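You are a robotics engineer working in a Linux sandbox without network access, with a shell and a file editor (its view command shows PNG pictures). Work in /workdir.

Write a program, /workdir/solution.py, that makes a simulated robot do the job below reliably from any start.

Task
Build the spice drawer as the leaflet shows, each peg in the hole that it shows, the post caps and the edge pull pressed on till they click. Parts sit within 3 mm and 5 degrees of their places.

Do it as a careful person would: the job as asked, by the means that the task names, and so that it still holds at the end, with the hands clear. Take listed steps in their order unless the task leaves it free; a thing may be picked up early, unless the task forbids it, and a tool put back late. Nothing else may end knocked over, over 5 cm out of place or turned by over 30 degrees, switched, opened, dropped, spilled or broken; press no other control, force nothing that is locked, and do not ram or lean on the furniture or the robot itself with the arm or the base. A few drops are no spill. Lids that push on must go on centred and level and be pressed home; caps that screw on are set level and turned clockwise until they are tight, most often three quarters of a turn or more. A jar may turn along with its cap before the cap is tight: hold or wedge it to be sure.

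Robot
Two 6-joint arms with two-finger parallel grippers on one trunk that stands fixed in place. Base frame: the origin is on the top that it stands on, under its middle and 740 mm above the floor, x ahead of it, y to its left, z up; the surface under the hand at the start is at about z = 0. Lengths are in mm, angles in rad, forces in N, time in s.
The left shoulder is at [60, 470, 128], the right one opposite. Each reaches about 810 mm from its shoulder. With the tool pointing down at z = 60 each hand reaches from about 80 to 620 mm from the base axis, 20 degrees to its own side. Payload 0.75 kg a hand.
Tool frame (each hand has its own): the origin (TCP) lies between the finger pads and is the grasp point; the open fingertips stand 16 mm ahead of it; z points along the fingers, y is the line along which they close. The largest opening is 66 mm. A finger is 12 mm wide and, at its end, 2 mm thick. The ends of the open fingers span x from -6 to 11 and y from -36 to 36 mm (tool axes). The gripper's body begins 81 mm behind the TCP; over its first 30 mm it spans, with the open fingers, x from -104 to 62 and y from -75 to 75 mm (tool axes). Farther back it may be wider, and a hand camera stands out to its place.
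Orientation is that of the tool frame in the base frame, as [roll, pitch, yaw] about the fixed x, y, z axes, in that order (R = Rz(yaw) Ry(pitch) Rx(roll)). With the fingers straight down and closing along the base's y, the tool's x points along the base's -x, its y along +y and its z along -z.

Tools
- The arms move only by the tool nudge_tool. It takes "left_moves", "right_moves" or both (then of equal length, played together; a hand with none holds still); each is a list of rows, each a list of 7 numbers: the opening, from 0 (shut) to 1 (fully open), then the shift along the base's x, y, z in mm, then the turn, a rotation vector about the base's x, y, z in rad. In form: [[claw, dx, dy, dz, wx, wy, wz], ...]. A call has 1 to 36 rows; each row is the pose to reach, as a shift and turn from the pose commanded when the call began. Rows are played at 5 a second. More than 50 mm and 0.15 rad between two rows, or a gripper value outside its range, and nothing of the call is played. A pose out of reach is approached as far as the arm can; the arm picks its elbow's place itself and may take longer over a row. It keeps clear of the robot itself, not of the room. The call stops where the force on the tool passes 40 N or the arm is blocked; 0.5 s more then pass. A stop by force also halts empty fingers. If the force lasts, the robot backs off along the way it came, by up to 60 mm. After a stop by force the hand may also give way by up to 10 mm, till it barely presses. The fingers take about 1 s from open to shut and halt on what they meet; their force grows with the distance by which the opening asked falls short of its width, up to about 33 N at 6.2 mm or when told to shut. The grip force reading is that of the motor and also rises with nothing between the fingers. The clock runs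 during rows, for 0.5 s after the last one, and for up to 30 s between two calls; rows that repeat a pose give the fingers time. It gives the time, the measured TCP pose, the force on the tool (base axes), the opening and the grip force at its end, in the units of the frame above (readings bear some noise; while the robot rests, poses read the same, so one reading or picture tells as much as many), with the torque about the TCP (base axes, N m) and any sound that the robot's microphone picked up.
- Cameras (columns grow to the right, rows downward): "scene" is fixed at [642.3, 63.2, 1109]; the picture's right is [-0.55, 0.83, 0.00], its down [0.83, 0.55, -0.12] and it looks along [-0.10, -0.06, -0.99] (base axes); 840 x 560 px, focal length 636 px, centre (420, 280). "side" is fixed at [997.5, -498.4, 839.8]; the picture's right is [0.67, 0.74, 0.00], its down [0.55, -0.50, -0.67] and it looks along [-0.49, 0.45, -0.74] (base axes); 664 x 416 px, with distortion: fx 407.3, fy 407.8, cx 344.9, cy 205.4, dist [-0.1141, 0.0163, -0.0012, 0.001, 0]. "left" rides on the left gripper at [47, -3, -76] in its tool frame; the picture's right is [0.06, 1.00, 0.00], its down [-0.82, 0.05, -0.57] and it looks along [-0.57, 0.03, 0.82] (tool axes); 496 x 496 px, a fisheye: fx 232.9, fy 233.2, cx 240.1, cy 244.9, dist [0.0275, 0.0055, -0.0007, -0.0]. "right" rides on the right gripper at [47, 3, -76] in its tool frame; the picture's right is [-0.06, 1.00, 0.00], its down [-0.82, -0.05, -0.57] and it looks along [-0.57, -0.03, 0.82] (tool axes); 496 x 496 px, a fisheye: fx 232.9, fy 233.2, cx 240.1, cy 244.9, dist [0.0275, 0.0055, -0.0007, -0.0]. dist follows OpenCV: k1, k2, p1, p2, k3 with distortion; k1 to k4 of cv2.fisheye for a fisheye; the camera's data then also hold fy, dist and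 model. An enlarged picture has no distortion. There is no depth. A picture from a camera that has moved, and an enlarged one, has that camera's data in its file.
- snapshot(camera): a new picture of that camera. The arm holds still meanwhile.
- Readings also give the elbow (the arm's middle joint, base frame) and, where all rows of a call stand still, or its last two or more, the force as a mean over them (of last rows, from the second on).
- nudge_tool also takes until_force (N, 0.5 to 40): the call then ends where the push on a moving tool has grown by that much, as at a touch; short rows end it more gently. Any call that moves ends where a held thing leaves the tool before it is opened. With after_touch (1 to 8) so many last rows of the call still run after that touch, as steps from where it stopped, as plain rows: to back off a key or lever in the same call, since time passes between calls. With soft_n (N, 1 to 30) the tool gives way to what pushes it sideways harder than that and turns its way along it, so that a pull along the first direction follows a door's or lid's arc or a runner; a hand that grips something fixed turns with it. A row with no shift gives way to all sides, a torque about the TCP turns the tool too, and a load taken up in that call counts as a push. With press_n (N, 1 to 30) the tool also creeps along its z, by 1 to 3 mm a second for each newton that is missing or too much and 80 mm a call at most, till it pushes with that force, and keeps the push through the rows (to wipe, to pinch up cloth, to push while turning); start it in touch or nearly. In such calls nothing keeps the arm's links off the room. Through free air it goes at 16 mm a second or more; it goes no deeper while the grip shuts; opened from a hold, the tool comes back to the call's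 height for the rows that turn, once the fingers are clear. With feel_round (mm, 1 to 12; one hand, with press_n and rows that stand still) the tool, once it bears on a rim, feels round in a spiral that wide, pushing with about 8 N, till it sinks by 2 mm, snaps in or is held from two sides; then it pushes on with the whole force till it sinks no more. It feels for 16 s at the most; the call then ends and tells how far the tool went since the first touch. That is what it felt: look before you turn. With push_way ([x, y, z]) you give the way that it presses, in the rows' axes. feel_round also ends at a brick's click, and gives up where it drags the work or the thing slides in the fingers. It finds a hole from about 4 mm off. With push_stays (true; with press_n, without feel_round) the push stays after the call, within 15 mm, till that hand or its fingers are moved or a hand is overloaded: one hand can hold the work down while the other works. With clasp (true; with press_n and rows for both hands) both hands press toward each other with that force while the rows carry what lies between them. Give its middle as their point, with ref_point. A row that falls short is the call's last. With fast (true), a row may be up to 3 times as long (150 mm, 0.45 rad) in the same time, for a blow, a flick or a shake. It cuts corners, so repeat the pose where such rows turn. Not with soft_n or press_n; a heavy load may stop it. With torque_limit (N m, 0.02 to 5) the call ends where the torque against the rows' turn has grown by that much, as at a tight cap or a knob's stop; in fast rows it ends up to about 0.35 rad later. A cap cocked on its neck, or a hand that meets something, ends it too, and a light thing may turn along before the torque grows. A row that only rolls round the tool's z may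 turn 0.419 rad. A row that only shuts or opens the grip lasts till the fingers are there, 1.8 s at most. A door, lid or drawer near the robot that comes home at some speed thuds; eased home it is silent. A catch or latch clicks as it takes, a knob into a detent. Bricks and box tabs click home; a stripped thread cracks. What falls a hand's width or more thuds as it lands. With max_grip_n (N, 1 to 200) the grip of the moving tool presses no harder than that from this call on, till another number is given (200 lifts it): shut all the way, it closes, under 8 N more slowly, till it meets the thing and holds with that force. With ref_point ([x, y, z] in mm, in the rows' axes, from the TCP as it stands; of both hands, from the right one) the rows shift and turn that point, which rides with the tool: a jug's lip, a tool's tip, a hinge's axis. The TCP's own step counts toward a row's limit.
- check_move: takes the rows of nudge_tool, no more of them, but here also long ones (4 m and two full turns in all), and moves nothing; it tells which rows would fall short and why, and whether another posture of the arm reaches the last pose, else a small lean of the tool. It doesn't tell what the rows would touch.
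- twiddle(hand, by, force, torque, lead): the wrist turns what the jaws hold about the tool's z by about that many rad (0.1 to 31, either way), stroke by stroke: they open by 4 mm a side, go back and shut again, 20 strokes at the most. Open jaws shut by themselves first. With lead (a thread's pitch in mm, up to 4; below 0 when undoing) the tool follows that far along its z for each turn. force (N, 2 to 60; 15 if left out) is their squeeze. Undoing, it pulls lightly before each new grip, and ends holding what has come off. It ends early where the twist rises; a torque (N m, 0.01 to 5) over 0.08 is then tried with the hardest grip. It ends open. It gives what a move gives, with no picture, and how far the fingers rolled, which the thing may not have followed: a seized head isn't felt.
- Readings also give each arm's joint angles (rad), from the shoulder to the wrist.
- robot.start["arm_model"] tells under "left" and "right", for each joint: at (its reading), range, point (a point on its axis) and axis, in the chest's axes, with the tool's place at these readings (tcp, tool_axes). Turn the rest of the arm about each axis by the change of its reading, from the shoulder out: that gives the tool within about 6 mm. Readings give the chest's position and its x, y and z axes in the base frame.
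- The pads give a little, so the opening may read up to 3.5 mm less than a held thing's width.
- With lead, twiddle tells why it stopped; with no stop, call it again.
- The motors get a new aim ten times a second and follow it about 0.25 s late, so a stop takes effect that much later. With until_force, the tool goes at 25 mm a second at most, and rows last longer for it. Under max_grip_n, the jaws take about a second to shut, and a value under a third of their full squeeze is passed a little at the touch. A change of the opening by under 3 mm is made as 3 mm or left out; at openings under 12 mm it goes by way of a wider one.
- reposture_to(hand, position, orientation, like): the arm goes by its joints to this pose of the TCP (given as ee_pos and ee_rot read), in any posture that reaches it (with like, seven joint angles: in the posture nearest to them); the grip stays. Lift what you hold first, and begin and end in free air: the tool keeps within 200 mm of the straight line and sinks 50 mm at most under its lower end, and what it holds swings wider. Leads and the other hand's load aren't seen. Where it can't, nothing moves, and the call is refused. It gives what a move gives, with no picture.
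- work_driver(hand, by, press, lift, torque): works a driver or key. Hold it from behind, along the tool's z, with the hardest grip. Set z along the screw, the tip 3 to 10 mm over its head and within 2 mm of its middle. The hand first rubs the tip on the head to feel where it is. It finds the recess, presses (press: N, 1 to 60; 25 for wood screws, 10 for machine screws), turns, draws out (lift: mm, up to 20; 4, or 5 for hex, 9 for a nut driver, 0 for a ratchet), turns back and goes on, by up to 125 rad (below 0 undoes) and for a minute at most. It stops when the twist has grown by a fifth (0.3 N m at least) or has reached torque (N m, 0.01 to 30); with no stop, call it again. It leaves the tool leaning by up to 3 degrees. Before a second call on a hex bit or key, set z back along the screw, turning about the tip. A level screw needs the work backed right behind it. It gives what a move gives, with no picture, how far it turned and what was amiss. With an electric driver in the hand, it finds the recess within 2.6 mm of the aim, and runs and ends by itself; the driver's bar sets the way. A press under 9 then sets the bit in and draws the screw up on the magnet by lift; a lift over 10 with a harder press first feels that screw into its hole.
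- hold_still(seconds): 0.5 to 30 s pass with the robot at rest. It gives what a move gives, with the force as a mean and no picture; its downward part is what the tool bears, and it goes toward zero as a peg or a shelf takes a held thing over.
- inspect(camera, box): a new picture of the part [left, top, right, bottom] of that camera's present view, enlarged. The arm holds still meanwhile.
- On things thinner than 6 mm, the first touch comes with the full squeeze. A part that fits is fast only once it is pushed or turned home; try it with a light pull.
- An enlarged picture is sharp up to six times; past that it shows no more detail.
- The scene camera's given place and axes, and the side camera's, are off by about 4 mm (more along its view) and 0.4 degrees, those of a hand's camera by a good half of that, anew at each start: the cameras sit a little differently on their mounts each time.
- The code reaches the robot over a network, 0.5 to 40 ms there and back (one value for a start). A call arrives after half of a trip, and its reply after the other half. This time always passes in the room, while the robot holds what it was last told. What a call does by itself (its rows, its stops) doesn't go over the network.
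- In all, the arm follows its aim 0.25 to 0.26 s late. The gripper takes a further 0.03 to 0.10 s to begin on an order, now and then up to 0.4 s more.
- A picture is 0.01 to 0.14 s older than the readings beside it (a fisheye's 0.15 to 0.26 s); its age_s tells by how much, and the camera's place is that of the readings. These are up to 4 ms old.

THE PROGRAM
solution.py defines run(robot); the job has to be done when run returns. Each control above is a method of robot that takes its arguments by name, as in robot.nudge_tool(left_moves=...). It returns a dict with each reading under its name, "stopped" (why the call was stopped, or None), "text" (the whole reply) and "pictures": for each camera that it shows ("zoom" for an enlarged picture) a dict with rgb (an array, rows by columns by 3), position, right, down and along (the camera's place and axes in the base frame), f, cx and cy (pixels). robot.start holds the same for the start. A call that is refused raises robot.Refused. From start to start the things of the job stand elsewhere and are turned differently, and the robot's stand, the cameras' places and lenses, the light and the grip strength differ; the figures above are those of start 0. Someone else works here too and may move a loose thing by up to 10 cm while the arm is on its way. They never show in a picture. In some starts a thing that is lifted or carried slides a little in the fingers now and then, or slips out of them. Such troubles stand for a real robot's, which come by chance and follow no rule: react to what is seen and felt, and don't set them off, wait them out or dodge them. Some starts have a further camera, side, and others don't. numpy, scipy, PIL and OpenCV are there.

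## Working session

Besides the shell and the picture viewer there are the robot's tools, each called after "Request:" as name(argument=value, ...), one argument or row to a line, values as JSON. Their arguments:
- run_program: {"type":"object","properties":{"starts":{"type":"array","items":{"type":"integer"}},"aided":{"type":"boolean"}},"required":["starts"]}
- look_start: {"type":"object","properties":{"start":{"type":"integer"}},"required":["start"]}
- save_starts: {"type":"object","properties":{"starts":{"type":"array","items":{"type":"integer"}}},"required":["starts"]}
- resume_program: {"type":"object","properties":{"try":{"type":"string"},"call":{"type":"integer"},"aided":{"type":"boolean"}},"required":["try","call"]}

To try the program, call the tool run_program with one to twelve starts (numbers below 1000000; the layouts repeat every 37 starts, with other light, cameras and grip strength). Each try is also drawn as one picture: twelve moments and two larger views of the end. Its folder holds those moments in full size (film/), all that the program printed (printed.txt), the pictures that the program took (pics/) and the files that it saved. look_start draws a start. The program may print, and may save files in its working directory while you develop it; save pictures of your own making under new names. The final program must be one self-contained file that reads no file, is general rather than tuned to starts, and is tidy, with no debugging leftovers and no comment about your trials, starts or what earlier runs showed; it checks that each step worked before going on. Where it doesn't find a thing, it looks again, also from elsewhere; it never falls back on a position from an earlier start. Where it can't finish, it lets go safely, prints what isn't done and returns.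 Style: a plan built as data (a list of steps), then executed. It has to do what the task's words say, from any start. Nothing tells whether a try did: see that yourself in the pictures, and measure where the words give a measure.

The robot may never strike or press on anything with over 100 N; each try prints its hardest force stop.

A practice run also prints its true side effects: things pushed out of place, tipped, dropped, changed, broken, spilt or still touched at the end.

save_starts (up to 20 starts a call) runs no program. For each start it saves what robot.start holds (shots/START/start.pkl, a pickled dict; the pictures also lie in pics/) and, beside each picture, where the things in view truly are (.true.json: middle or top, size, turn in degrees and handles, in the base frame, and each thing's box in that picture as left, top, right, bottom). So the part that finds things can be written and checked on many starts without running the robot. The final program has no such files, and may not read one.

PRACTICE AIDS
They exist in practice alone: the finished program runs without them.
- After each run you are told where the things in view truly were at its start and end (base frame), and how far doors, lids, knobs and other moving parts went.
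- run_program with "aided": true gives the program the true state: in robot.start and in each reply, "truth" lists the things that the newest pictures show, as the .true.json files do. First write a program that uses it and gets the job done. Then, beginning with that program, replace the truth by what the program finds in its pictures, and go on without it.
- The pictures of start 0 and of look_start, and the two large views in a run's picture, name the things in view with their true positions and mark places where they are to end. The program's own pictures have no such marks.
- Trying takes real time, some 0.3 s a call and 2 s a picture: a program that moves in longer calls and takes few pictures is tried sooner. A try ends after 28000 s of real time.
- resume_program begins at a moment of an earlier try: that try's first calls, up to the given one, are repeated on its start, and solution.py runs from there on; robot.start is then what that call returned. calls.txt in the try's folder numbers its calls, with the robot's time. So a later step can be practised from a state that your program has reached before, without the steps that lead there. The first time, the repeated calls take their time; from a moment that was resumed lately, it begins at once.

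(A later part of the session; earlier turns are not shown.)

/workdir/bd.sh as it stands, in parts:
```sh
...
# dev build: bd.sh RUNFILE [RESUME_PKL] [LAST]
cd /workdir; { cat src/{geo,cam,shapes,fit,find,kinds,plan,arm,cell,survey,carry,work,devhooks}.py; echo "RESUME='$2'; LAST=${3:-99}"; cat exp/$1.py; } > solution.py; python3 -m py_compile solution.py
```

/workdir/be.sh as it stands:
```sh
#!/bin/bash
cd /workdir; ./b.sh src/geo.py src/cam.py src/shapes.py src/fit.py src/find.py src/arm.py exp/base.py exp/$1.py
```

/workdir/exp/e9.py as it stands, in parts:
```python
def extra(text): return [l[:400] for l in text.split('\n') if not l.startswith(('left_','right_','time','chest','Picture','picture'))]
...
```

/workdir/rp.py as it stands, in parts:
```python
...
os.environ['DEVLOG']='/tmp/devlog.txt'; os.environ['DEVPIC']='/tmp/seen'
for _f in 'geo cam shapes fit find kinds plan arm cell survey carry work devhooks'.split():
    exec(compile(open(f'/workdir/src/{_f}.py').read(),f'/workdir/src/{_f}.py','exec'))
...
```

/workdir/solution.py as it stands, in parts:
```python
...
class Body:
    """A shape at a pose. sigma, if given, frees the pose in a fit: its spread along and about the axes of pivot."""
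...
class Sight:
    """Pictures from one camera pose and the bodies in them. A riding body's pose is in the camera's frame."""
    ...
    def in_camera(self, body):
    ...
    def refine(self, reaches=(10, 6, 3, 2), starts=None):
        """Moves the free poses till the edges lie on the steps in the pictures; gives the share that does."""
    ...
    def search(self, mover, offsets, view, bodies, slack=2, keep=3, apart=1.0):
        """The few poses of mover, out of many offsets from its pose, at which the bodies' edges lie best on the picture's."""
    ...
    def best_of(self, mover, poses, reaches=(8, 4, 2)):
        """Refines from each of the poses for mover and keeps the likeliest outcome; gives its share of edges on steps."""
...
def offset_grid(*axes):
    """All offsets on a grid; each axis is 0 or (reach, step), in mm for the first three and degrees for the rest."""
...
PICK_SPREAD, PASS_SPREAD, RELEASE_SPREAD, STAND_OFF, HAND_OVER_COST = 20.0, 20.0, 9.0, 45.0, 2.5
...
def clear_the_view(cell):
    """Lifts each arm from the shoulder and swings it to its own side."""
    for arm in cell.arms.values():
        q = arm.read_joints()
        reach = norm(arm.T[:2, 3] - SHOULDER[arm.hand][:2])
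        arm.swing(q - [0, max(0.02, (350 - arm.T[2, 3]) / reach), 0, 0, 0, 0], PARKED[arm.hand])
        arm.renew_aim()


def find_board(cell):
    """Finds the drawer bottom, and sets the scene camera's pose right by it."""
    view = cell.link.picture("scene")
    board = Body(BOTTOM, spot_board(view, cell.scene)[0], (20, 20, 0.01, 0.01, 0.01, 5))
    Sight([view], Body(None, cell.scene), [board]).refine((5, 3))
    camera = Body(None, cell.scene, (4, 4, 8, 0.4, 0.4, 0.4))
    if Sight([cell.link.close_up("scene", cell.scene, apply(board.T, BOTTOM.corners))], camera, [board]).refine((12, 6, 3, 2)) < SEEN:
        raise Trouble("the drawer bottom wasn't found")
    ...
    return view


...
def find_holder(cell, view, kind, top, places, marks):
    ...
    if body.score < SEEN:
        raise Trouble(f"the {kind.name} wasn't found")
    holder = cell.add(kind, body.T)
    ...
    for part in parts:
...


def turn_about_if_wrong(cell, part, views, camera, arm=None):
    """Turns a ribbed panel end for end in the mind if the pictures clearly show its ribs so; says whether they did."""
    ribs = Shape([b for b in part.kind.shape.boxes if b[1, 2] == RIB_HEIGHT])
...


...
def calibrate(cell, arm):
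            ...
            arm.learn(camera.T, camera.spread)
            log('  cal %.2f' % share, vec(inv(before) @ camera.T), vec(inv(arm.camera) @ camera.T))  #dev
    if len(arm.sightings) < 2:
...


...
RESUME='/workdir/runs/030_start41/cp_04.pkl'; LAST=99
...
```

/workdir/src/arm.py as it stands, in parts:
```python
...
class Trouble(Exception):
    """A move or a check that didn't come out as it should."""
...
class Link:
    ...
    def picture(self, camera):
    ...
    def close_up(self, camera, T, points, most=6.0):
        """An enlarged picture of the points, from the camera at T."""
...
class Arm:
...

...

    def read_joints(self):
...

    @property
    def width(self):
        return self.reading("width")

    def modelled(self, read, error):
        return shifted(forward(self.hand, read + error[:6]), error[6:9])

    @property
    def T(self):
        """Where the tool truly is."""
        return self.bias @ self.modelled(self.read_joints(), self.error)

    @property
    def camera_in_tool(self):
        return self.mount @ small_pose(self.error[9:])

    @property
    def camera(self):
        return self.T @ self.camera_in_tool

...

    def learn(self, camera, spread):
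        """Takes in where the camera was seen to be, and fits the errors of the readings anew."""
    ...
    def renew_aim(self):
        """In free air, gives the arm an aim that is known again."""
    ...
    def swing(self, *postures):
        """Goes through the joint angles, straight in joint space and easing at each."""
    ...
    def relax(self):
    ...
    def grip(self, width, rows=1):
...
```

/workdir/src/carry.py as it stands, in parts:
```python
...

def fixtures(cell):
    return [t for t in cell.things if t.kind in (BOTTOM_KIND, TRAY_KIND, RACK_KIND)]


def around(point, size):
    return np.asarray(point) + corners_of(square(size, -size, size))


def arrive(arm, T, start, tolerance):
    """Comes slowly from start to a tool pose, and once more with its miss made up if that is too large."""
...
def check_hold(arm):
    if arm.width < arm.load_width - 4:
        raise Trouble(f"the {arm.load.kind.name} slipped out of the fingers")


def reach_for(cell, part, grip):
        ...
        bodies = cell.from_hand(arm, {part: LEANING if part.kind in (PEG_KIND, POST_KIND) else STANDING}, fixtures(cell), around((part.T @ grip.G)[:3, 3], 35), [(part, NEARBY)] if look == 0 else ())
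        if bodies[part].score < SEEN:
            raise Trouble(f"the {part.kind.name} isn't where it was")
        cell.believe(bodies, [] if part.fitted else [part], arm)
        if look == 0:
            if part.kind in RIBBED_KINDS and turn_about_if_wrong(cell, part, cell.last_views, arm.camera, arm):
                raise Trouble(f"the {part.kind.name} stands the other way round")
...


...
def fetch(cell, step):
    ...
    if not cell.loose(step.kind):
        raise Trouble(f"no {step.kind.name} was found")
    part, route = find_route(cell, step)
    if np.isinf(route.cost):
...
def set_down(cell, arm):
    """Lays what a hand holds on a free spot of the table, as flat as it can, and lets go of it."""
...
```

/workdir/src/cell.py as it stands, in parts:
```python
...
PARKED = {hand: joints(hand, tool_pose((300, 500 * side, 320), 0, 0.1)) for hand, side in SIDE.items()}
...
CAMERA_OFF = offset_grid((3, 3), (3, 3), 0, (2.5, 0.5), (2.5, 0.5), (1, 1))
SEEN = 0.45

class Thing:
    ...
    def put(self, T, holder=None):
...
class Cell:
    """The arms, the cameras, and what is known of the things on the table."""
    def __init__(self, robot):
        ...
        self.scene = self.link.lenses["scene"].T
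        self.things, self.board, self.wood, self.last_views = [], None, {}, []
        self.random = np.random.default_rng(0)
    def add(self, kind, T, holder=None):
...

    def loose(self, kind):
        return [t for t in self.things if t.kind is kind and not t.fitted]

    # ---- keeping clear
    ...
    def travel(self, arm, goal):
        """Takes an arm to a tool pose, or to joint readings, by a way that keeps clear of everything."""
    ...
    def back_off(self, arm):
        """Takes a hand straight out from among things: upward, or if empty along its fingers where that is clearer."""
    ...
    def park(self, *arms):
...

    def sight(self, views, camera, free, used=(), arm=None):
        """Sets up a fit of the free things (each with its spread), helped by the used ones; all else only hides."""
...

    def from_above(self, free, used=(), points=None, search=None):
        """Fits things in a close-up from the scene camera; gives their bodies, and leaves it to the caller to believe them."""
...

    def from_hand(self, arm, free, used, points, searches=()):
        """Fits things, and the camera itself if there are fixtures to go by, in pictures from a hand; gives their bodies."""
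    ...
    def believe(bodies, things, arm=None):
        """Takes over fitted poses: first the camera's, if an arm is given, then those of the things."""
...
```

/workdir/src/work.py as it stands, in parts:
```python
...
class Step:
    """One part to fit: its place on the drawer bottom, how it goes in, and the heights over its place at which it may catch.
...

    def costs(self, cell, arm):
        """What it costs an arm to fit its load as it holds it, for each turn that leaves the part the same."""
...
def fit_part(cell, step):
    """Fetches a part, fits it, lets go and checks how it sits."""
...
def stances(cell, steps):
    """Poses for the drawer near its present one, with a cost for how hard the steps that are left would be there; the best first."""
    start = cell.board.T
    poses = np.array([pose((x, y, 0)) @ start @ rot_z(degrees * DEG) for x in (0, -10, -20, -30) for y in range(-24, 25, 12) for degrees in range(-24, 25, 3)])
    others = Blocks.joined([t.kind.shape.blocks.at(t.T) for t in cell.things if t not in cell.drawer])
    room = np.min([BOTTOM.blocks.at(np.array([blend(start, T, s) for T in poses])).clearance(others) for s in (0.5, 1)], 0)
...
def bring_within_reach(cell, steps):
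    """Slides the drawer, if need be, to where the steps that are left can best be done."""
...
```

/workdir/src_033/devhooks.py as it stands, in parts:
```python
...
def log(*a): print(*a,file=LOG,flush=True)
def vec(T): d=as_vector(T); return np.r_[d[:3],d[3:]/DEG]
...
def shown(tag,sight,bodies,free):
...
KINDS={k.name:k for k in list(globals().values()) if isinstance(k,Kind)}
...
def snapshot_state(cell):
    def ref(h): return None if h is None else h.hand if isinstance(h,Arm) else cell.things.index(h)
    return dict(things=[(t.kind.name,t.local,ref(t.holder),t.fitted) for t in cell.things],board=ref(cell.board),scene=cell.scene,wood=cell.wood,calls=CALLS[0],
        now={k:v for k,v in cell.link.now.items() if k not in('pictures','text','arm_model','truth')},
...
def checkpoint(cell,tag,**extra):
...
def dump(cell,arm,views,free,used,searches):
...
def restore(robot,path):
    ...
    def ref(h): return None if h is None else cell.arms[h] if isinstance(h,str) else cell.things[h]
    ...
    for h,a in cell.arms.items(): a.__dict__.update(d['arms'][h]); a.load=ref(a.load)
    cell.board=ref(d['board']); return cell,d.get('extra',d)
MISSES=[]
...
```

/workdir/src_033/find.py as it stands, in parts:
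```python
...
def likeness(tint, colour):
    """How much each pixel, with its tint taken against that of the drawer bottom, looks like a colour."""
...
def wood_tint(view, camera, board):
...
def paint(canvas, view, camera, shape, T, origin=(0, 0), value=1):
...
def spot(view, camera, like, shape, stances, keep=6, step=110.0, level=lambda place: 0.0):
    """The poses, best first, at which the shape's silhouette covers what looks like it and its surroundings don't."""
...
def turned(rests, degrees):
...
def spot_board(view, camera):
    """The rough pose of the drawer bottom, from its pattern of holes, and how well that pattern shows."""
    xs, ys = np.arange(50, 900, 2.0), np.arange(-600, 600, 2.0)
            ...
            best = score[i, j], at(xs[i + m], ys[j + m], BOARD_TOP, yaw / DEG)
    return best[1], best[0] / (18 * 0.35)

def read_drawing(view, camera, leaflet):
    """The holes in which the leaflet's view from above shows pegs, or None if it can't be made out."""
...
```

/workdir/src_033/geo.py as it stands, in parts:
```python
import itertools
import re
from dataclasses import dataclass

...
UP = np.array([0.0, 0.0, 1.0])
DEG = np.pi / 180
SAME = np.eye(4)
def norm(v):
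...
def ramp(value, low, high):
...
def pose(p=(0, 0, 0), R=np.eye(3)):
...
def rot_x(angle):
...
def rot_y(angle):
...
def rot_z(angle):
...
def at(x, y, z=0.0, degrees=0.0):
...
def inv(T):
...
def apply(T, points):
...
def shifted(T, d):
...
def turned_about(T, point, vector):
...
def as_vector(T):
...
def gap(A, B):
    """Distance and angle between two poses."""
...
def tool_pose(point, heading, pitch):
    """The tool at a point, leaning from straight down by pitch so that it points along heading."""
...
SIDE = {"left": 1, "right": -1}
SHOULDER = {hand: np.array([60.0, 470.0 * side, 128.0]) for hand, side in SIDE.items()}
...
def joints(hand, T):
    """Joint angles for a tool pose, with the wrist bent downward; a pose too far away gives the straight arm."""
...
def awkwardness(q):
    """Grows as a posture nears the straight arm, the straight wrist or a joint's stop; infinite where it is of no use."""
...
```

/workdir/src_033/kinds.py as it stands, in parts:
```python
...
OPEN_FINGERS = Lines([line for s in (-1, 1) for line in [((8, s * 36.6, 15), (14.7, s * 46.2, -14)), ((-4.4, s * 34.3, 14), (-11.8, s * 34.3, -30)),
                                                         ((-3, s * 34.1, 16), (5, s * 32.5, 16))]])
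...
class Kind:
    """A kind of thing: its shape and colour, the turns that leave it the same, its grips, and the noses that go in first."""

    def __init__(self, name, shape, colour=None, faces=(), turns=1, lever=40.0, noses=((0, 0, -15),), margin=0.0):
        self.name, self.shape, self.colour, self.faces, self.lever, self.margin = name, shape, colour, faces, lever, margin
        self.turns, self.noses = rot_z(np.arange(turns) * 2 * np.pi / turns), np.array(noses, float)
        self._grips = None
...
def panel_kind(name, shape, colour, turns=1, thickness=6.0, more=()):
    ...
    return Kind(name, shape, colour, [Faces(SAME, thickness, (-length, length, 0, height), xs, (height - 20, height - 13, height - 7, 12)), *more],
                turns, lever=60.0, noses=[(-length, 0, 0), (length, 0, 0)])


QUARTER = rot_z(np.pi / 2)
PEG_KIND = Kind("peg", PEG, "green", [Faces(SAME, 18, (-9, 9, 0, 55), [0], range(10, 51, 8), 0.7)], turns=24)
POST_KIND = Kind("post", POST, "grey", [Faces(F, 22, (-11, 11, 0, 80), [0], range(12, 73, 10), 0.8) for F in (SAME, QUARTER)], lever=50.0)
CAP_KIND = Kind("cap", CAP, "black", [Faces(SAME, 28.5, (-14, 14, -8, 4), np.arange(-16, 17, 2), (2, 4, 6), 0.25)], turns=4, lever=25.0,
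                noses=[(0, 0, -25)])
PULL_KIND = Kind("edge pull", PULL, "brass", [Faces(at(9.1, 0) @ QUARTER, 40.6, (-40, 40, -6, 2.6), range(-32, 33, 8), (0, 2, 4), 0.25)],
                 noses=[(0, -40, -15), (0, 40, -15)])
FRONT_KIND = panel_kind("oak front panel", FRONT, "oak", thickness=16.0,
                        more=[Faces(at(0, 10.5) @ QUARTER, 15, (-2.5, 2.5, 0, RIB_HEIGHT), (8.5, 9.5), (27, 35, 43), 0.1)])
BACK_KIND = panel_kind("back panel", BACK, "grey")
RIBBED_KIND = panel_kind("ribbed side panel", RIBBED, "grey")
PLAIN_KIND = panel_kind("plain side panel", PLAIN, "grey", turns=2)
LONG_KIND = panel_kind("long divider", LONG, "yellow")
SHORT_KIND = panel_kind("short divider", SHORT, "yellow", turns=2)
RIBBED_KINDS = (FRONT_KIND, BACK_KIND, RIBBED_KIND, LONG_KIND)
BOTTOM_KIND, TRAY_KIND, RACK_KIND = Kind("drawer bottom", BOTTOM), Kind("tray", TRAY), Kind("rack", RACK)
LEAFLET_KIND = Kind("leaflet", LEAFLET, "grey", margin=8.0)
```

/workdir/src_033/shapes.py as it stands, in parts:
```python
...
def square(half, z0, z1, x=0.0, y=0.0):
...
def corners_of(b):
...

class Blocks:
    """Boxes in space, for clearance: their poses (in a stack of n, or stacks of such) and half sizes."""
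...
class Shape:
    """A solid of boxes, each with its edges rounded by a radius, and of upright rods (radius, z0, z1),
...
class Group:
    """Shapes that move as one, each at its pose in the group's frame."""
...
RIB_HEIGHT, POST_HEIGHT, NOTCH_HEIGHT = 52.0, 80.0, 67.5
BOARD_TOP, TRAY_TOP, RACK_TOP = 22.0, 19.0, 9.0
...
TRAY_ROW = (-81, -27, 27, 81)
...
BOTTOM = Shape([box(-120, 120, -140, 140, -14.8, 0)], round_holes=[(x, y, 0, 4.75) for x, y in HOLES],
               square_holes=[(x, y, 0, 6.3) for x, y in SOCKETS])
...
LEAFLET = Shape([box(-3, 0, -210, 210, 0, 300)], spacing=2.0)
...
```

View /workdir/v/a.jpg

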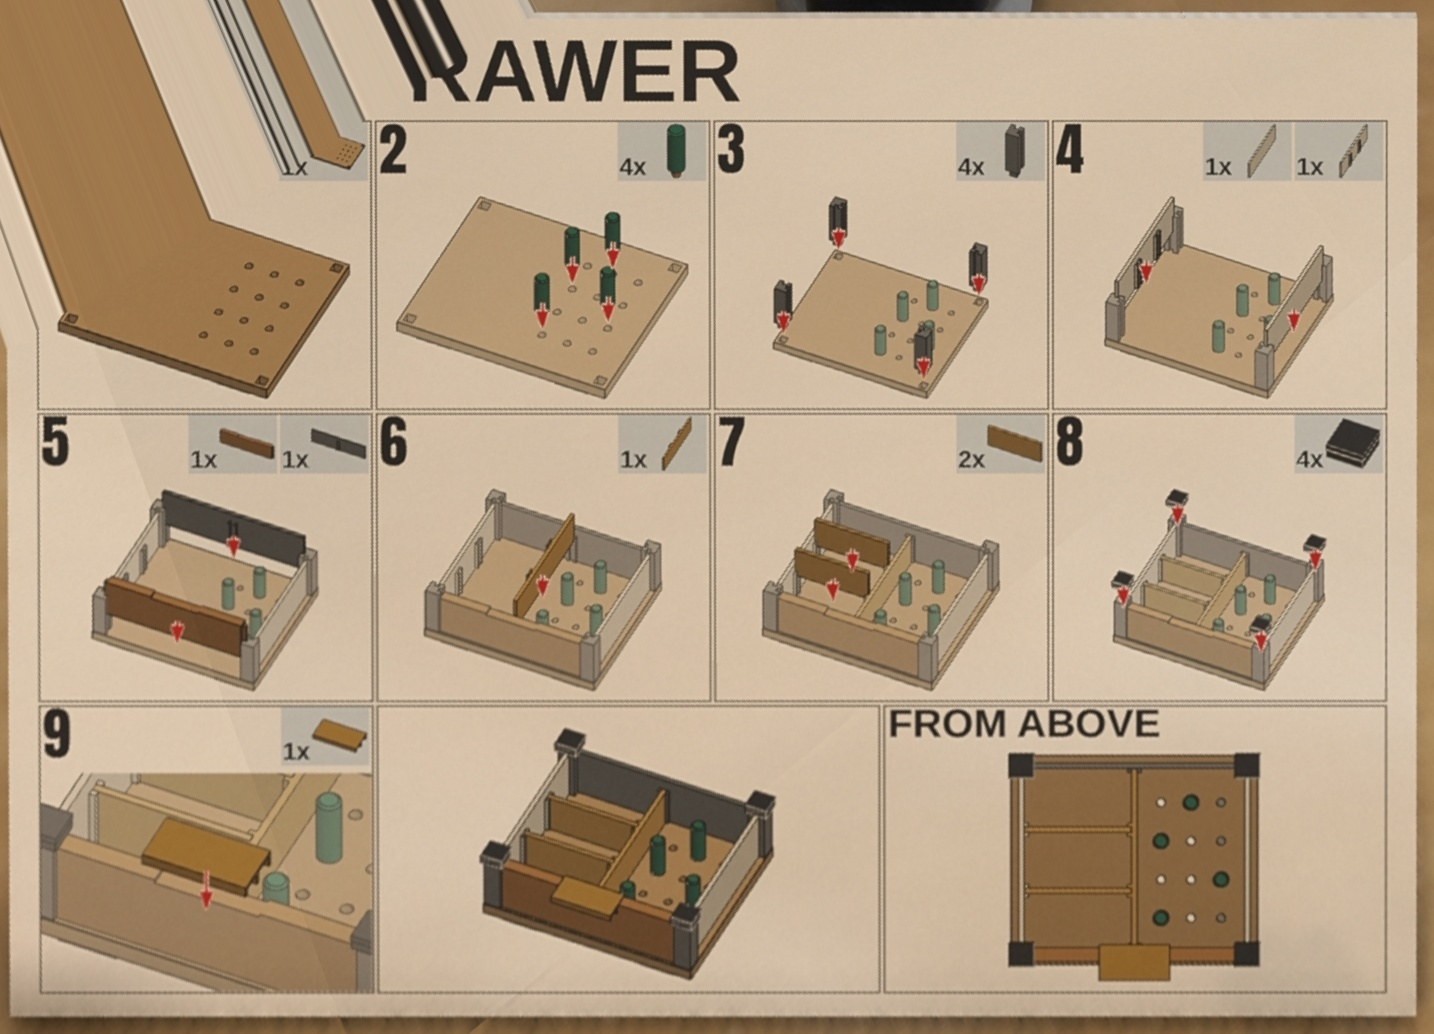

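```bash
cd /workdir && cat > src/survey.py <<'E'


# ---------------------------------------------------------------- taking stock

LEAFLET_LEAN = rot_y(-29.5 * DEG)
IN_RACK = [(BACK_KIND, at(-100, 0, 0, -90)), (RIBBED_KIND, at(-50, 0, 0, -90)), (PLAIN_KIND, at(0, 0, 0, 90)), (LONG_KIND, at(50, 0, 0, 90)),
           (SHORT_KIND, at(100, -75, 0, 90)), (SHORT_KIND, at(100, 75, 0, 90)), (FRONT_KIND, at(-150, 0, 0, 90))]
ON_TRAY = ([(CAP_KIND, at(40, y, 8.1)) for y in TRAY_ROW] + [(POST_KIND, at(-100, y)) for y in TRAY_ROW]
           + [(PULL_KIND, at(105, 0, 17.2))] + [(PEG_KIND, at(-30, y)) for y in TRAY_ROW])
STOCK = [kind for kind, _ in IN_RACK + ON_TRAY]
LOOKOUTS = [((400, 400, 300), -2.0, 0.1), ((470, 330, 250), -1.2, 0.0), ((400, 440, 250), 0.3, -0.2)]
ON_A_TOP = (8, 8, 0.01, 0.01, 0.01, 3)


def clear_the_view(cell):
    """Lifts each arm from the shoulder and swings it to its own side."""
    for arm in cell.arms.values():
        q = arm.read_joints()
        reach = norm(arm.T[:2, 3] - SHOULDER[arm.hand][:2])
        arm.swing(q - [0, max(0.02, (350 - arm.T[2, 3]) / reach), 0, 0, 0, 0], PARKED[arm.hand])
        arm.renew_aim()


def lookouts(cell):
    """Names one camera after another, with the arms placed anew for each view of the table."""
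    cell.park()
    yield "scene"
    for arm in cell.arms.values():
        side = SIDE[arm.hand]
        for point, heading, pitch in LOOKOUTS:
            cell.travel(arm, tool_pose(np.multiply(point, (1, side, 1)), side * heading, pitch))
            yield from ("scene", arm.hand)
        cell.park(arm)


def seek(cell, kind, finder, *more):
    """Looks from one place after another till the finder gives something."""
    for camera in lookouts(cell):
        found = finder(cell, camera, cell.link.picture(camera), kind, *more)
        if found is not None:
            cell.park()
            return found
    raise Trouble(f"the {kind.name} wasn't found")


def unexplained(cell, camera, view, colour):
    """How much each pixel looks like the colour, leaving out the robot, the known parts and the leaflet."""
    sight, bodies = cell.sight([view], Body(None, cell.eye(camera)), {}, arm=cell.arms.get(camera))
    known = np.zeros((view.height, view.width), np.uint8)
    for body in set(sight.bodies) - {bodies[t] for t in cell.fixtures}:
        paint(known, view, SAME, body.shape, sight.in_camera(body))
    return likeness(view.tint - cell.wood.get(camera, cell.wood["scene"]), colour) * (1 - cv2.dilate(known, np.ones((3, 3))))


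def best_fit(cell, camera, shape, poses, sigma, pivot=None, but=()):
    """Of rough poses of a shape, the one that fits a close-up best, as a body. The things in but hide nothing."""
    found = []
    for T in poses:
        view = cell.link.close_up(camera, cell.eye(camera), apply(T, shape.corners), 4.0)
        sight, bodies = cell.sight([view], Body(None, cell.eye(camera)), {}, arm=cell.arms.get(camera))
        body = Body(shape, T, sigma, pivot=inv(T) @ pose(apply(T, shape.middle)) if pivot is None else pivot)
        sight.bodies = [b for b in sight.bodies if b not in [bodies[t] for t in but]] + [body]
        sight.best_of(body, sight.search(body, offset_grid((9, 1), (9, 1), 0, 0, 0, (4, 1)), view, [body], slack=3) + [body.T])
        shown('fit ' + camera, sight, {None: body}, [None])  #dev
        found.append(body)
    return max(found, key=lambda body: body.score * ramp(body.count, 0, 25), default=Body(shape, SAME))


def find_board(cell, camera, view, kind):
    """Finds the drawer bottom, and sets the scene camera's pose right by it."""
    board = Body(BOTTOM, spot_board(view, cell.eye(camera)), (20, 20, 0.01, 0.01, 0.01, 5))
    Sight([view], Body(None, cell.eye(camera)), [board]).refine((5, 3))
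    scene = Body(None, cell.scene, (4, 4, 8, 0.4, 0.4, 0.4))
    close = cell.link.close_up("scene", cell.scene, apply(board.T, BOTTOM.corners))
    if Sight([close], scene, [board]).refine((12, 6, 3, 2)) < WELL_SEEN:
        return None
    cell.scene, cell.home, cell.wood["scene"] = scene.T, board.T, wood_tint(close, scene.T, board.T)
    return cell.add(kind, board.T)


def follow_board(cell):
    """Looks where the drawer stands now, as it may have been pushed; gives how far it has gone."""
    before = cell.board.T
    drawer = Group([(t.kind.shape, inv(before) @ t.T) for t in cell.drawer])
    body = best_fit(cell, "scene", drawer, [before], ON_A_TOP, SAME, cell.drawer)
    if body.score < WELL_SEEN or gap(body.T, before)[0] > 5:
        view, rough = cell.link.picture("scene"), Body(drawer, before)
        poses = Sight([view], Body(None, cell.scene), [rough]).search(rough, offset_grid((111, 3), (111, 3), 0, 0, 0, (30, 1.5)), view, [rough])
        body = best_fit(cell, "scene", drawer, poses + [body.T], ON_A_TOP, SAME, cell.drawer)
    if body.score < SEEN:
        raise Trouble("the drawer bottom wasn't found again")
    cell.board.put(body.T)
    log('  board', vec(inv(before) @ body.T), 'from home', vec(inv(cell.home) @ body.T))  #dev
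    return np.abs(apply(before, BOTTOM.corners) - cell.board.corners).max()


def find_leaflet(cell, camera, view, kind):
    rough = spot(view, cell.eye(camera), unexplained(cell, camera, view, kind.colour), LEAFLET, turned([LEAFLET_LEAN], range(-15, 16, 3)), 2)
    sheet = best_fit(cell, camera, LEAFLET, [T for _, T in rough], (15, 15, 0.5, 0.2, 1, 3), inv(LEAFLET_LEAN))
    return cell.add(kind, sheet.T) if sheet.score > SEEN else None


def read_leaflet(cell, camera, view, kind):
    """Gives the holes that the leaflet shows for the pegs."""
    sheet = cell.loose(kind)[0].T
    drawing = apply(sheet, [(0, y, z) for y in (70, 185) for z in (0, 100)])
    return read_drawing(cell.link.close_up(camera, cell.eye(camera), drawing), cell.eye(camera), sheet)


def find_holder(cell, camera, view, kind, top, places, marks):
    """Finds the rack or the tray by the first few parts on it, and notes its places."""
    group = Group([(k.shape, T) for k, T in places[:marks]])
    like = unexplained(cell, camera, view, places[0][0].colour)
    rough = spot(view, cell.eye(camera), like, group, turned([at(0, 0, top)], range(-24, 25, 3)), 3)
    body = best_fit(cell, camera, Group([(group, SAME), (kind.shape, SAME)]), [T for score, T in rough if score > 0.7 * rough[0][0]], ON_A_TOP)
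    if body.score < SEEN:
        return None
    cell.places += [(k, body.T @ T) for k, T in places]
    return cell.add(kind, body.T)


def turn_about_if_wrong(cell, part, camera, views):
    """Turns a ribbed panel end for end in the mind if the pictures clearly show its ribs so; says whether they did."""
    ribs = Shape([b for b in part.kind.shape.boxes if b[1, 2] == RIB_HEIGHT])
    middle = apply(part.T, part.kind.shape.middle * (1, 0, 1))
    ways, evidence = [part.T, turned_about(part.T, middle, np.pi * max(part.T[:3, 1:3].T, key=lambda axis: abs(axis[2])))], []
    for T in ways:
        part.put(T)
        sight, _ = cell.sight(views, Body(None, cell.eye(camera)), {}, arm=cell.arms.get(camera))
        sight.bodies.append(Body(ribs, T, (0.5, 0.5, 0.5, 0.1, 0.1, 0.1)))
        sight.refine((5, 3))
        evidence.append((sight.bodies[-1].score - 0.3) * sight.bodies[-1].count)
    log('  ribs', part.kind.name, np.array(evidence))  #dev
    wrong = evidence[1] > evidence[0] + 10
    part.put(ways[int(wrong)])
    return wrong


def find_part(cell, camera, view, kind):
    """Looks all over the table for one more part of a kind, in each way that it can rest."""
    eye, stances = cell.eye(camera), []
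    for rest in kind.rests:
        stances += turned([rest], range(0, 360 // (len(kind.turns) if abs(rest[2, 2]) > 0.9 else 1), 4 if kind.long else 15))
    rough = spot(view, eye, unexplained(cell, camera, view, kind.colour), kind.shape, stances, 5, level=cell.level)
    body = best_fit(cell, camera, kind.shape, [T for score, T in rough if score > max(0.2, 0.7 * rough[0][0])], (8, 8, 1, 3, 3, 4))
    if body.score * ramp(body.count, 0, 25) < SEEN:
        return None
    ray, corners = apply(body.T, kind.shape.middle) - eye[:3, 3], apply(body.T, kind.shape.corners)
    part = cell.add(kind, shifted(body.T, -ray / ray[2] * min(p[2] - cell.level(p, 4) for p in corners)))
    if kind in RIBBED_KINDS:
        turn_about_if_wrong(cell, part, camera, [cell.link.close_up(camera, eye, around(apply(part.T, kind.shape.middle), 45), 5.0)])
    return part


def check_parts(cell):
    """Looks for each loose part where it was last, and in the empty places of the tray and the rack; forgets those that aren't there."""
    for kind, T in cell.places:
        if cell.lacks(kind) and all(gap(T, t.T)[0] > 15 for t in cell.things if t.kind is kind):
            cell.add(kind, T)
    parts = [t for t in cell.things if t.kind in STOCK and t.holder is None]
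    while parts:
        near = [t for t in parts if gap(t.T, parts[0].T)[0] < 270]
        bodies = cell.from_above({part: (1, 1, 0.2, 0.3, 0.3, 1) for part in near})
        for part in near:
            parts.remove(part)
            if bodies[part].score > SEEN:
                part.put(bodies[part].T)
            elif bodies[part].count > 5:
                cell.things.remove(part)


def look_round(cell):
    """Takes stock of the drawer and the loose parts from above."""
    follow_board(cell)
    check_parts(cell)
    for kind in STOCK:
        if cell.lacks(kind):
            find_part(cell, "scene", cell.link.picture("scene"), kind)


def sight_board(cell, arm):
    """Has a hand look at the drawer bottom and the tray, and learn from it where it truly is."""
    view = cell.link.picture(arm.hand)
    camera = Body(None, arm.camera, (15, 15, 15, 4, 4, 4))
    sight, bodies = cell.sight([view], camera, {}, [t for t in cell.things if t.kind in (BOTTOM_KIND, TRAY_KIND, PEG_KIND)], arm)
    seen = [b for b in bodies.values() if b.used]
    grid = offset_grid(0, 0, (8, 8), (4, 0.7), (4, 0.7), (3, 1)) if arm.sightings else offset_grid(0, 0, (15, 15), (11, 1), (11, 1), (8, 2))
    share = sight.best_of(camera, sight.search(camera, grid, view, seen, slack=3, keep=3 if arm.sightings else 8) + [camera.T], (12, 8, 4, 2))
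    shown('cal', sight, bodies, [])  #dev
    if share > 0.5:
        before = arm.camera  #dev
        arm.learn(camera.T, camera.spread)
        cell.wood[arm.hand] = wood_tint(view, camera.T, cell.board.T)
        log('  cal %.2f' % share, vec(inv(before) @ camera.T), vec(inv(arm.camera) @ camera.T))  #dev


def sight_fingers(cell, arm):
    """Has a hand look at its own open fingers, to learn where its camera sits."""
    view = cell.link.picture(arm.hand)
    mount, fingers = Body(None, arm.mount, (2.3, 2.3, 2.3, 0.1, 0.1, 0.1)), Body(OPEN_FINGERS, SAME)
    sight = Sight([view], mount, [fingers])
    if sight.best_of(mount, sight.search(mount, offset_grid((6, 0.7), (6, 0.7), (6, 1.5), 0, 0, 0), view, [fingers], slack=1), (4, 3, 2)) > 0.7:
        log('mount', as_vector(inv(arm.mount) @ mount.T), fingers.score)  #dev
        arm.mount = mount.T


def calibrate(cell, arm):
    """Learns how an arm's readings err, from looks at the drawer bottom from a few sides."""
    side, arm.error, arm.sightings = SIDE[arm.hand], np.zeros(15), []
    for offset, heading, pitch in [((10, 110, 190), -0.6, 0.45), ((-30, 60, 140), -1.4, 0.6), ((40, 110, 120), -0.3, 0.8), ((20, 60, 110), -0.9, 0.75)]:
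        T = tool_pose(cell.board.T[:3, 3] + np.multiply(offset, (1, side, 1)), side * heading, pitch)
        while joints(arm.hand, T)[2] < 0.95:
            T = shifted(T, (-5, 5 * side, 0))
        cell.travel(arm, T)
        if not arm.sightings:
            sight_fingers(cell, arm)
        sight_board(cell, arm)
    cell.park(arm)
    if follow_board(cell) > 3 or len(arm.sightings) < 2:
        raise Trouble(f"the {arm.hand} hand didn't get a steady view of the drawer bottom")
E
cat > src/main.py <<'E'


# ---------------------------------------------------------------- the job

ATTEMPTS = 6


@dataclass
class Slide:
    """A step that slides the drawer, if need be, to where the steps ahead can best be done."""
    ahead: list
    done: bool = False

    def __str__(self):
        return "the drawer within reach"

    def do(self, cell):
        bring_within_reach(cell, self.ahead)
        self.done = True


def plan(holes):
    """The leaflet's steps; places are in the frame of the drawer bottom, with x to its front."""
    corners = [at(108, -128), at(108, 128, 0, 90), at(-108, -128, 0, -90), at(-108, 128, 0, 180)]
    uprights = [Step(PEG_KIND, at(x, y), push_in, (12,)) for x, y in holes] + [Step(POST_KIND, corner, push_in, (14,)) for corner in corners]
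    rest = [Step(RIBBED_KIND, at(0, -128), slide_in, (80,)),
            Step(PLAIN_KIND, at(0, 128), slide_in, (80,)),
            Step(FRONT_KIND, at(108, 0, 0, 90), slide_in, (80,)),
            Step(BACK_KIND, at(-108, 0, 0, -90), slide_in, (80,)),
            Step(LONG_KIND, at(-2.5, 0, 0, 180), slide_in, (70, 52), drop=10),
            *[Step(SHORT_KIND, at(x, -64, 0, 90), slide_in, (70, 53), drop=10) for x in (-35, 35)],
            *[Step(CAP_KIND, shifted(corner, UP * POST_HEIGHT), cap_on, (8,), dip=10 * DEG) for corner in corners],
            Step(PULL_KIND, at(108, 0, NOTCH_HEIGHT), pull_on, (10,), dip=5 * DEG)]
    return uprights + [Slide(rest)] + rest


def take_stock(cell):
    """Finds everything on the table and calibrates the arms; gives the holes for the pegs."""
    clear_the_view(cell)
    cell.board = seek(cell, BOTTOM_KIND, find_board)
    seek(cell, LEAFLET_KIND, find_leaflet)
    seek(cell, RACK_KIND, find_holder, RACK_TOP, IN_RACK, 3)
    seek(cell, TRAY_KIND, find_holder, TRAY_TOP, ON_TRAY, 8)
    look_round(cell)
    for arm in cell.arms.values():
        insist(cell, calibrate, arm)
    for kind in STOCK:
        if cell.lacks(kind):
            seek(cell, kind, find_part)
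    return seek(cell, LEAFLET_KIND, read_leaflet)


def withdraw(cell):
    """Takes the strain off the arms and brings them out of the way, with what they still hold."""
    for arm in cell.arms.values():
        arm.relax()
        if arm.load and not arm.holds:
            cell.things.remove(arm.load)
            arm.load = None
        if not arm.load and arm.width > 66 * arm.claw + 2:
            arm.grip(arm.width + RELEASE_SPREAD, rows=2)
        cell.back_off(arm)
    cell.park()


def insist(cell, action, *more):
    """Tries an action till it works, taking stock anew after each trouble."""
    for attempt in range(1, ATTEMPTS + 1):
        try:
            if attempt > 1:
                withdraw(cell)
                look_round(cell)
            return action(cell, *more)
        except Trouble as trouble:
            log('TROUBLE', trouble, 'call', CALLS[0])  #dev
            if attempt == ATTEMPTS:
                raise
            print(f"Trying again, as {trouble}.")


def carry_out(cell, step, steps):
    try:
        step.do(cell)
    except NoWay:
        let_go(cell)
        bring_within_reach(cell, [s for s in steps if isinstance(s, Step)])
        raise


def let_go(cell):
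    withdraw(cell)
    for arm in cell.arms.values():
        if arm.load:
            set_down(cell, arm)
    cell.park()


def run(robot):
    cell, steps = Cell(robot), None
    try:
        steps = plan(take_stock(cell))
        for step in steps:
            insist(cell, carry_out, step, steps)
    except Trouble as trouble:
        print(f"Stopped, as {trouble}.")
        try:
            let_go(cell)
        except Trouble as more:
            print(f"The hands couldn't be cleared, as {more}.")
    undone = ["the whole drawer"] if steps is None else [str(step) for step in steps if not step.done]
    print("Not done: " + "; ".join(undone) if undone else "The spice drawer is built.")
E
python3 - <<'E'
import re
def sub(f,a,b,n=1):
    s=open(f).read(); assert a in s,(f,a); open(f,'w').write(s.replace(a,b) if n==0 else s.replace(a,b,n))
sub('src/geo.py','import re\n','')
sub('src/find.py','''"""The rough pose of the drawer bottom, from its pattern of holes, and how well that pattern shows."""''','''"""The rough pose of the drawer bottom, from its pattern of holes."""''')
sub('src/find.py','return best[1], best[0] / (18 * 0.35)','return best[1]')
sub('src/kinds.py','''"""A kind of thing: its shape and colour, the turns that leave it the same, its grips, and the noses that go in first."""

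    def __init__(self, name, shape, colour=None, faces=(), turns=1, lever=40.0, noses=((0, 0, -15),), margin=0.0):
        self.name, self.shape, self.colour, self.faces, self.lever, self.margin = name, shape, colour, faces, lever, margin
''','''"""A kind of thing: its shape and colour, the turns that leave it the same, its grips, the noses that go in first,
    and the ways it can rest on a top."""

    def __init__(self, name, shape, colour=None, faces=(), turns=1, lever=40.0, noses=((0, 0, -15),), rests=(SAME,), margin=0.0):
        self.name, self.shape, self.colour, self.faces, self.lever, self.margin = name, shape, colour, faces, lever, margin
        self.rests = [shifted(R, -UP * apply(R, shape.corners)[:, 2].min()) for R in rests]
        self.long = np.ptp(shape.corners, axis=0).max() > 100
''')
sub('src/kinds.py','turns, lever=60.0, noses=[(-length, 0, 0), (length, 0, 0)])','turns, lever=60.0, noses=[(-length, 0, 0), (length, 0, 0)], rests=(SAME, LYING, inv(LYING)))')
sub('src/kinds.py','QUARTER = rot_z(np.pi / 2)\n','QUARTER, LYING, UPSIDE_DOWN = rot_z(np.pi / 2), rot_x(np.pi / 2), rot_x(np.pi)\n')
sub('src/kinds.py','0.7)], turns=24)','0.7)], turns=24, rests=(SAME, LYING))')
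sub('src/kinds.py','for F in (SAME, QUARTER)], lever=50.0)','for F in (SAME, QUARTER)], lever=50.0,\n                 rests=LYING @ rot_z(np.arange(4) * np.pi / 2))')
sub('src/kinds.py','noses=[(0, 0, -25)])','noses=[(0, 0, -25)], rests=(SAME, UPSIDE_DOWN, LYING))')
sub('src/kinds.py','noses=[(0, -40, -15), (0, 40, -15)])','noses=[(0, -40, -15), (0, 40, -15)], rests=(SAME, UPSIDE_DOWN))')
sub('src/cell.py','SEEN = 0.45','SEEN, WELL_SEEN = 0.45, 0.7')
sub('src/cell.py','self.things, self.board, self.wood, self.last_views = [], None, {}, []','self.things, self.places, self.board, self.home, self.wood, self.last_views = [], [], None, None, {}, []')
sub('src/cell.py','''    def loose(self, kind):
        return [t for t in self.things if t.kind is kind and not t.fitted]
''','''    @property
    def fixtures(self):
        return [t for t in self.things if t.kind in (BOTTOM_KIND, TRAY_KIND, RACK_KIND)]

    def loose(self, kind):
        return [t for t in self.things if t.kind is kind and not t.fitted]

    def lacks(self, kind):
        return sum(t.kind is kind for t in self.things) < STOCK.count(kind)

    def level(self, point, inset=0.0):
        """The height of the top under a point."""
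        for fixture in self.fixtures:
            low, high = fixture.kind.shape.boxes[0]
            if (np.abs(apply(inv(fixture.T), point) - (low + high) / 2) < (high - low) / 2 - inset)[:2].all():
                return fixture.T[2, 3]
        return 0.0
''')
sub('src/cell.py','''    def sight(self, views''','''    def eye(self, camera):
        return self.scene if camera == "scene" else self.arms[camera].camera

    def sight(self, views''')
s=open('src/cell.py').read()
i=s.index('    def from_above'); j=s.index('    def from_hand')
s=s[:i]+'''    def from_above(self, free):
        """Fits things in a close-up from the scene camera; gives their bodies, and leaves it to the caller to believe them."""
        view = self.link.close_up("scene", self.scene, np.vstack([t.corners for t in free]))
        sight, bodies = self.sight([view], Body(None, self.scene), free)
        sight.refine((10, 6, 3, 2))
        shown('above', sight, bodies, free)  #dev
        return bodies

'''+s[j:]
open('src/cell.py','w').write(s)
sub('src/carry.py','''def fixtures(cell):
    return [t for t in cell.things if t.kind in (BOTTOM_KIND, TRAY_KIND, RACK_KIND)]


def around(point, size):
    return np.asarray(point) + corners_of(square(size, -size, size))


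''','')
sub('src/shapes.py','''class Blocks:''','''def around(point, size):
    return np.asarray(point) + corners_of(square(size, -size, size))


class Blocks:''')
sub('src/carry.py','fixtures(cell)','cell.fixtures',0)
sub('src/work.py','fixtures(cell)','cell.fixtures',0)
sub('src/carry.py','turn_about_if_wrong(cell, part, cell.last_views, arm.camera, arm)','turn_about_if_wrong(cell, part, arm.hand, cell.last_views)')
sub('src/carry.py','    if arm.width < arm.load_width - 4:\n','    if not arm.holds:\n')
sub('src/arm.py','''    def modelled(self''','''    @property
    def holds(self):
        return self.width > self.load_width - 4

    def modelled(self''')
sub('src/carry.py','''        if bodies[part].score < SEEN:
            raise Trouble(f"the {part.kind.name} isn't where it was")
        cell.believe(bodies, [] if part.fitted else [part], arm)''','''        if bodies[part].score < SEEN:
            cell.things.remove(part)
            raise Trouble(f"the {part.kind.name} isn't where it was")
        cell.believe(bodies, [part], arm)''')
sub('src/carry.py','''        raise Trouble(f"no {step.kind.name} was found")
''','''        seek(cell, step.kind, find_part)
''')
sub('src/work.py','''    def costs(self, cell, arm):''','''    @property
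    def done(self):
        return self.part is not None

    def do(self, cell):
        follow_board(cell)
        fit_part(cell, self)

    def costs(self, cell, arm):''')
sub('src/work.py','''    start = cell.board.T
    poses = np.array([pose((x, y, 0)) @ start @ rot_z(degrees * DEG) for x in (0, -10, -20, -30) for y in range(-24, 25, 12) for degrees in range(-24, 25, 3)])''','''    start = cell.board.T
    poses = np.array([start] + [pose((x, y, 0)) @ cell.home @ rot_z(degrees * DEG)
                                for x in (0, -10, -20, -30) for y in range(-24, 25, 12) for degrees in range(-24, 25, 3)])''')
sub('src/work.py','"""Poses for the drawer near its present one,','"""Poses for the drawer near the one it first had,')
sub('src/devhooks.py','wood=cell.wood,calls','wood=cell.wood,places=[(k.name,T) for k,T in cell.places],home=cell.home,calls')
sub('src/devhooks.py',"    cell.board=ref(d['board']); return","    cell.board=ref(d['board']); cell.places=[(KINDS[k],T) for k,T in d.get('places',[])]; cell.home=d.get('home',cell.board.T); cell.last_views=[]\n    if not isinstance(cell.wood,dict): cell.wood={'scene':cell.wood}\n    return")
sub('bd.sh','work,devhooks','work,main,devhooks')
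sub('rp.py','work devhooks','work main devhooks')
E
cat > exp/run.py <<'E'

def run(robot):
    try:
        if RESUME: cell,extra=restore(robot,RESUME); holes,first=extra['holes'],extra['next']
        else:
            cell=Cell(robot); holes=take_stock(cell); first=0; checkpoint(cell,'00',holes=holes,next=0)
            log('holes',holes); log('things',*[(t.kind.name,apply(t.T,t.kind.shape.middle)) for t in cell.things if t.kind in (PEG_KIND,FRONT_KIND)])
        steps=plan(holes)
        for step in steps[:first]:
            if isinstance(step,Step): step.part=min([t for t in cell.things if t.kind is step.kind and t.fitted],key=lambda t:gap(t.local,step.place)[0])
            else: step.done=True
        for i,step in list(enumerate(steps))[first:LAST]:
            log('STEP',i,step)
            insist(cell,carry_out,step,steps)
            checkpoint(cell,'%02d'%(i+1),holes=holes,next=i+1)
    except Exception: log(traceback.format_exc()); print(traceback.format_exc()[-300:])
    pickle.dump(MISSES,open('misses.pkl','wb'))
E
./bd.sh run "" 0 && ./py -c "
from rp import *
for p,h,pi in LOOKOUTS:
    q=joints('left',tool_pose(p,h,pi)); print(q,awkwardness(q))
"; python3 -m pyflakes solution.py 2>&1 | head; grep -h "above" runs/024_start0/log.txt | cut -c1-150 | tail -20
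```

```text
[-0.1  0.   1.3 -0.1  1.8  1.8] 0.0
[-0.3  0.3  1.1 -0.   1.7  0.9] 0.0
[-0.   0.1  1.4 -0.1  1.8 -0.4] 0.0
python3.13: No module named pyflakes
  #11 above drawer 0.88/349 [ 0.  0. -0.  0. -0. -0.]
  #19 above drawer 0.88/346 [ 0.2 -0.   0.1 -0.   0.   0. ]
  #27 above drawer 0.85/267 [ 0.1 -0.  -0.   0.  -0.   0. ]
  #40 above drawer 0.85/267 [ 0. -0.  0.  0.  0. -0.]
  #50 above drawer 0.85/267 [-0. -0.  0.  0.  0. -0.]
  #60 above drawer 0.85/267 [0.  0.1 0.  0.  0.  0. ]
```

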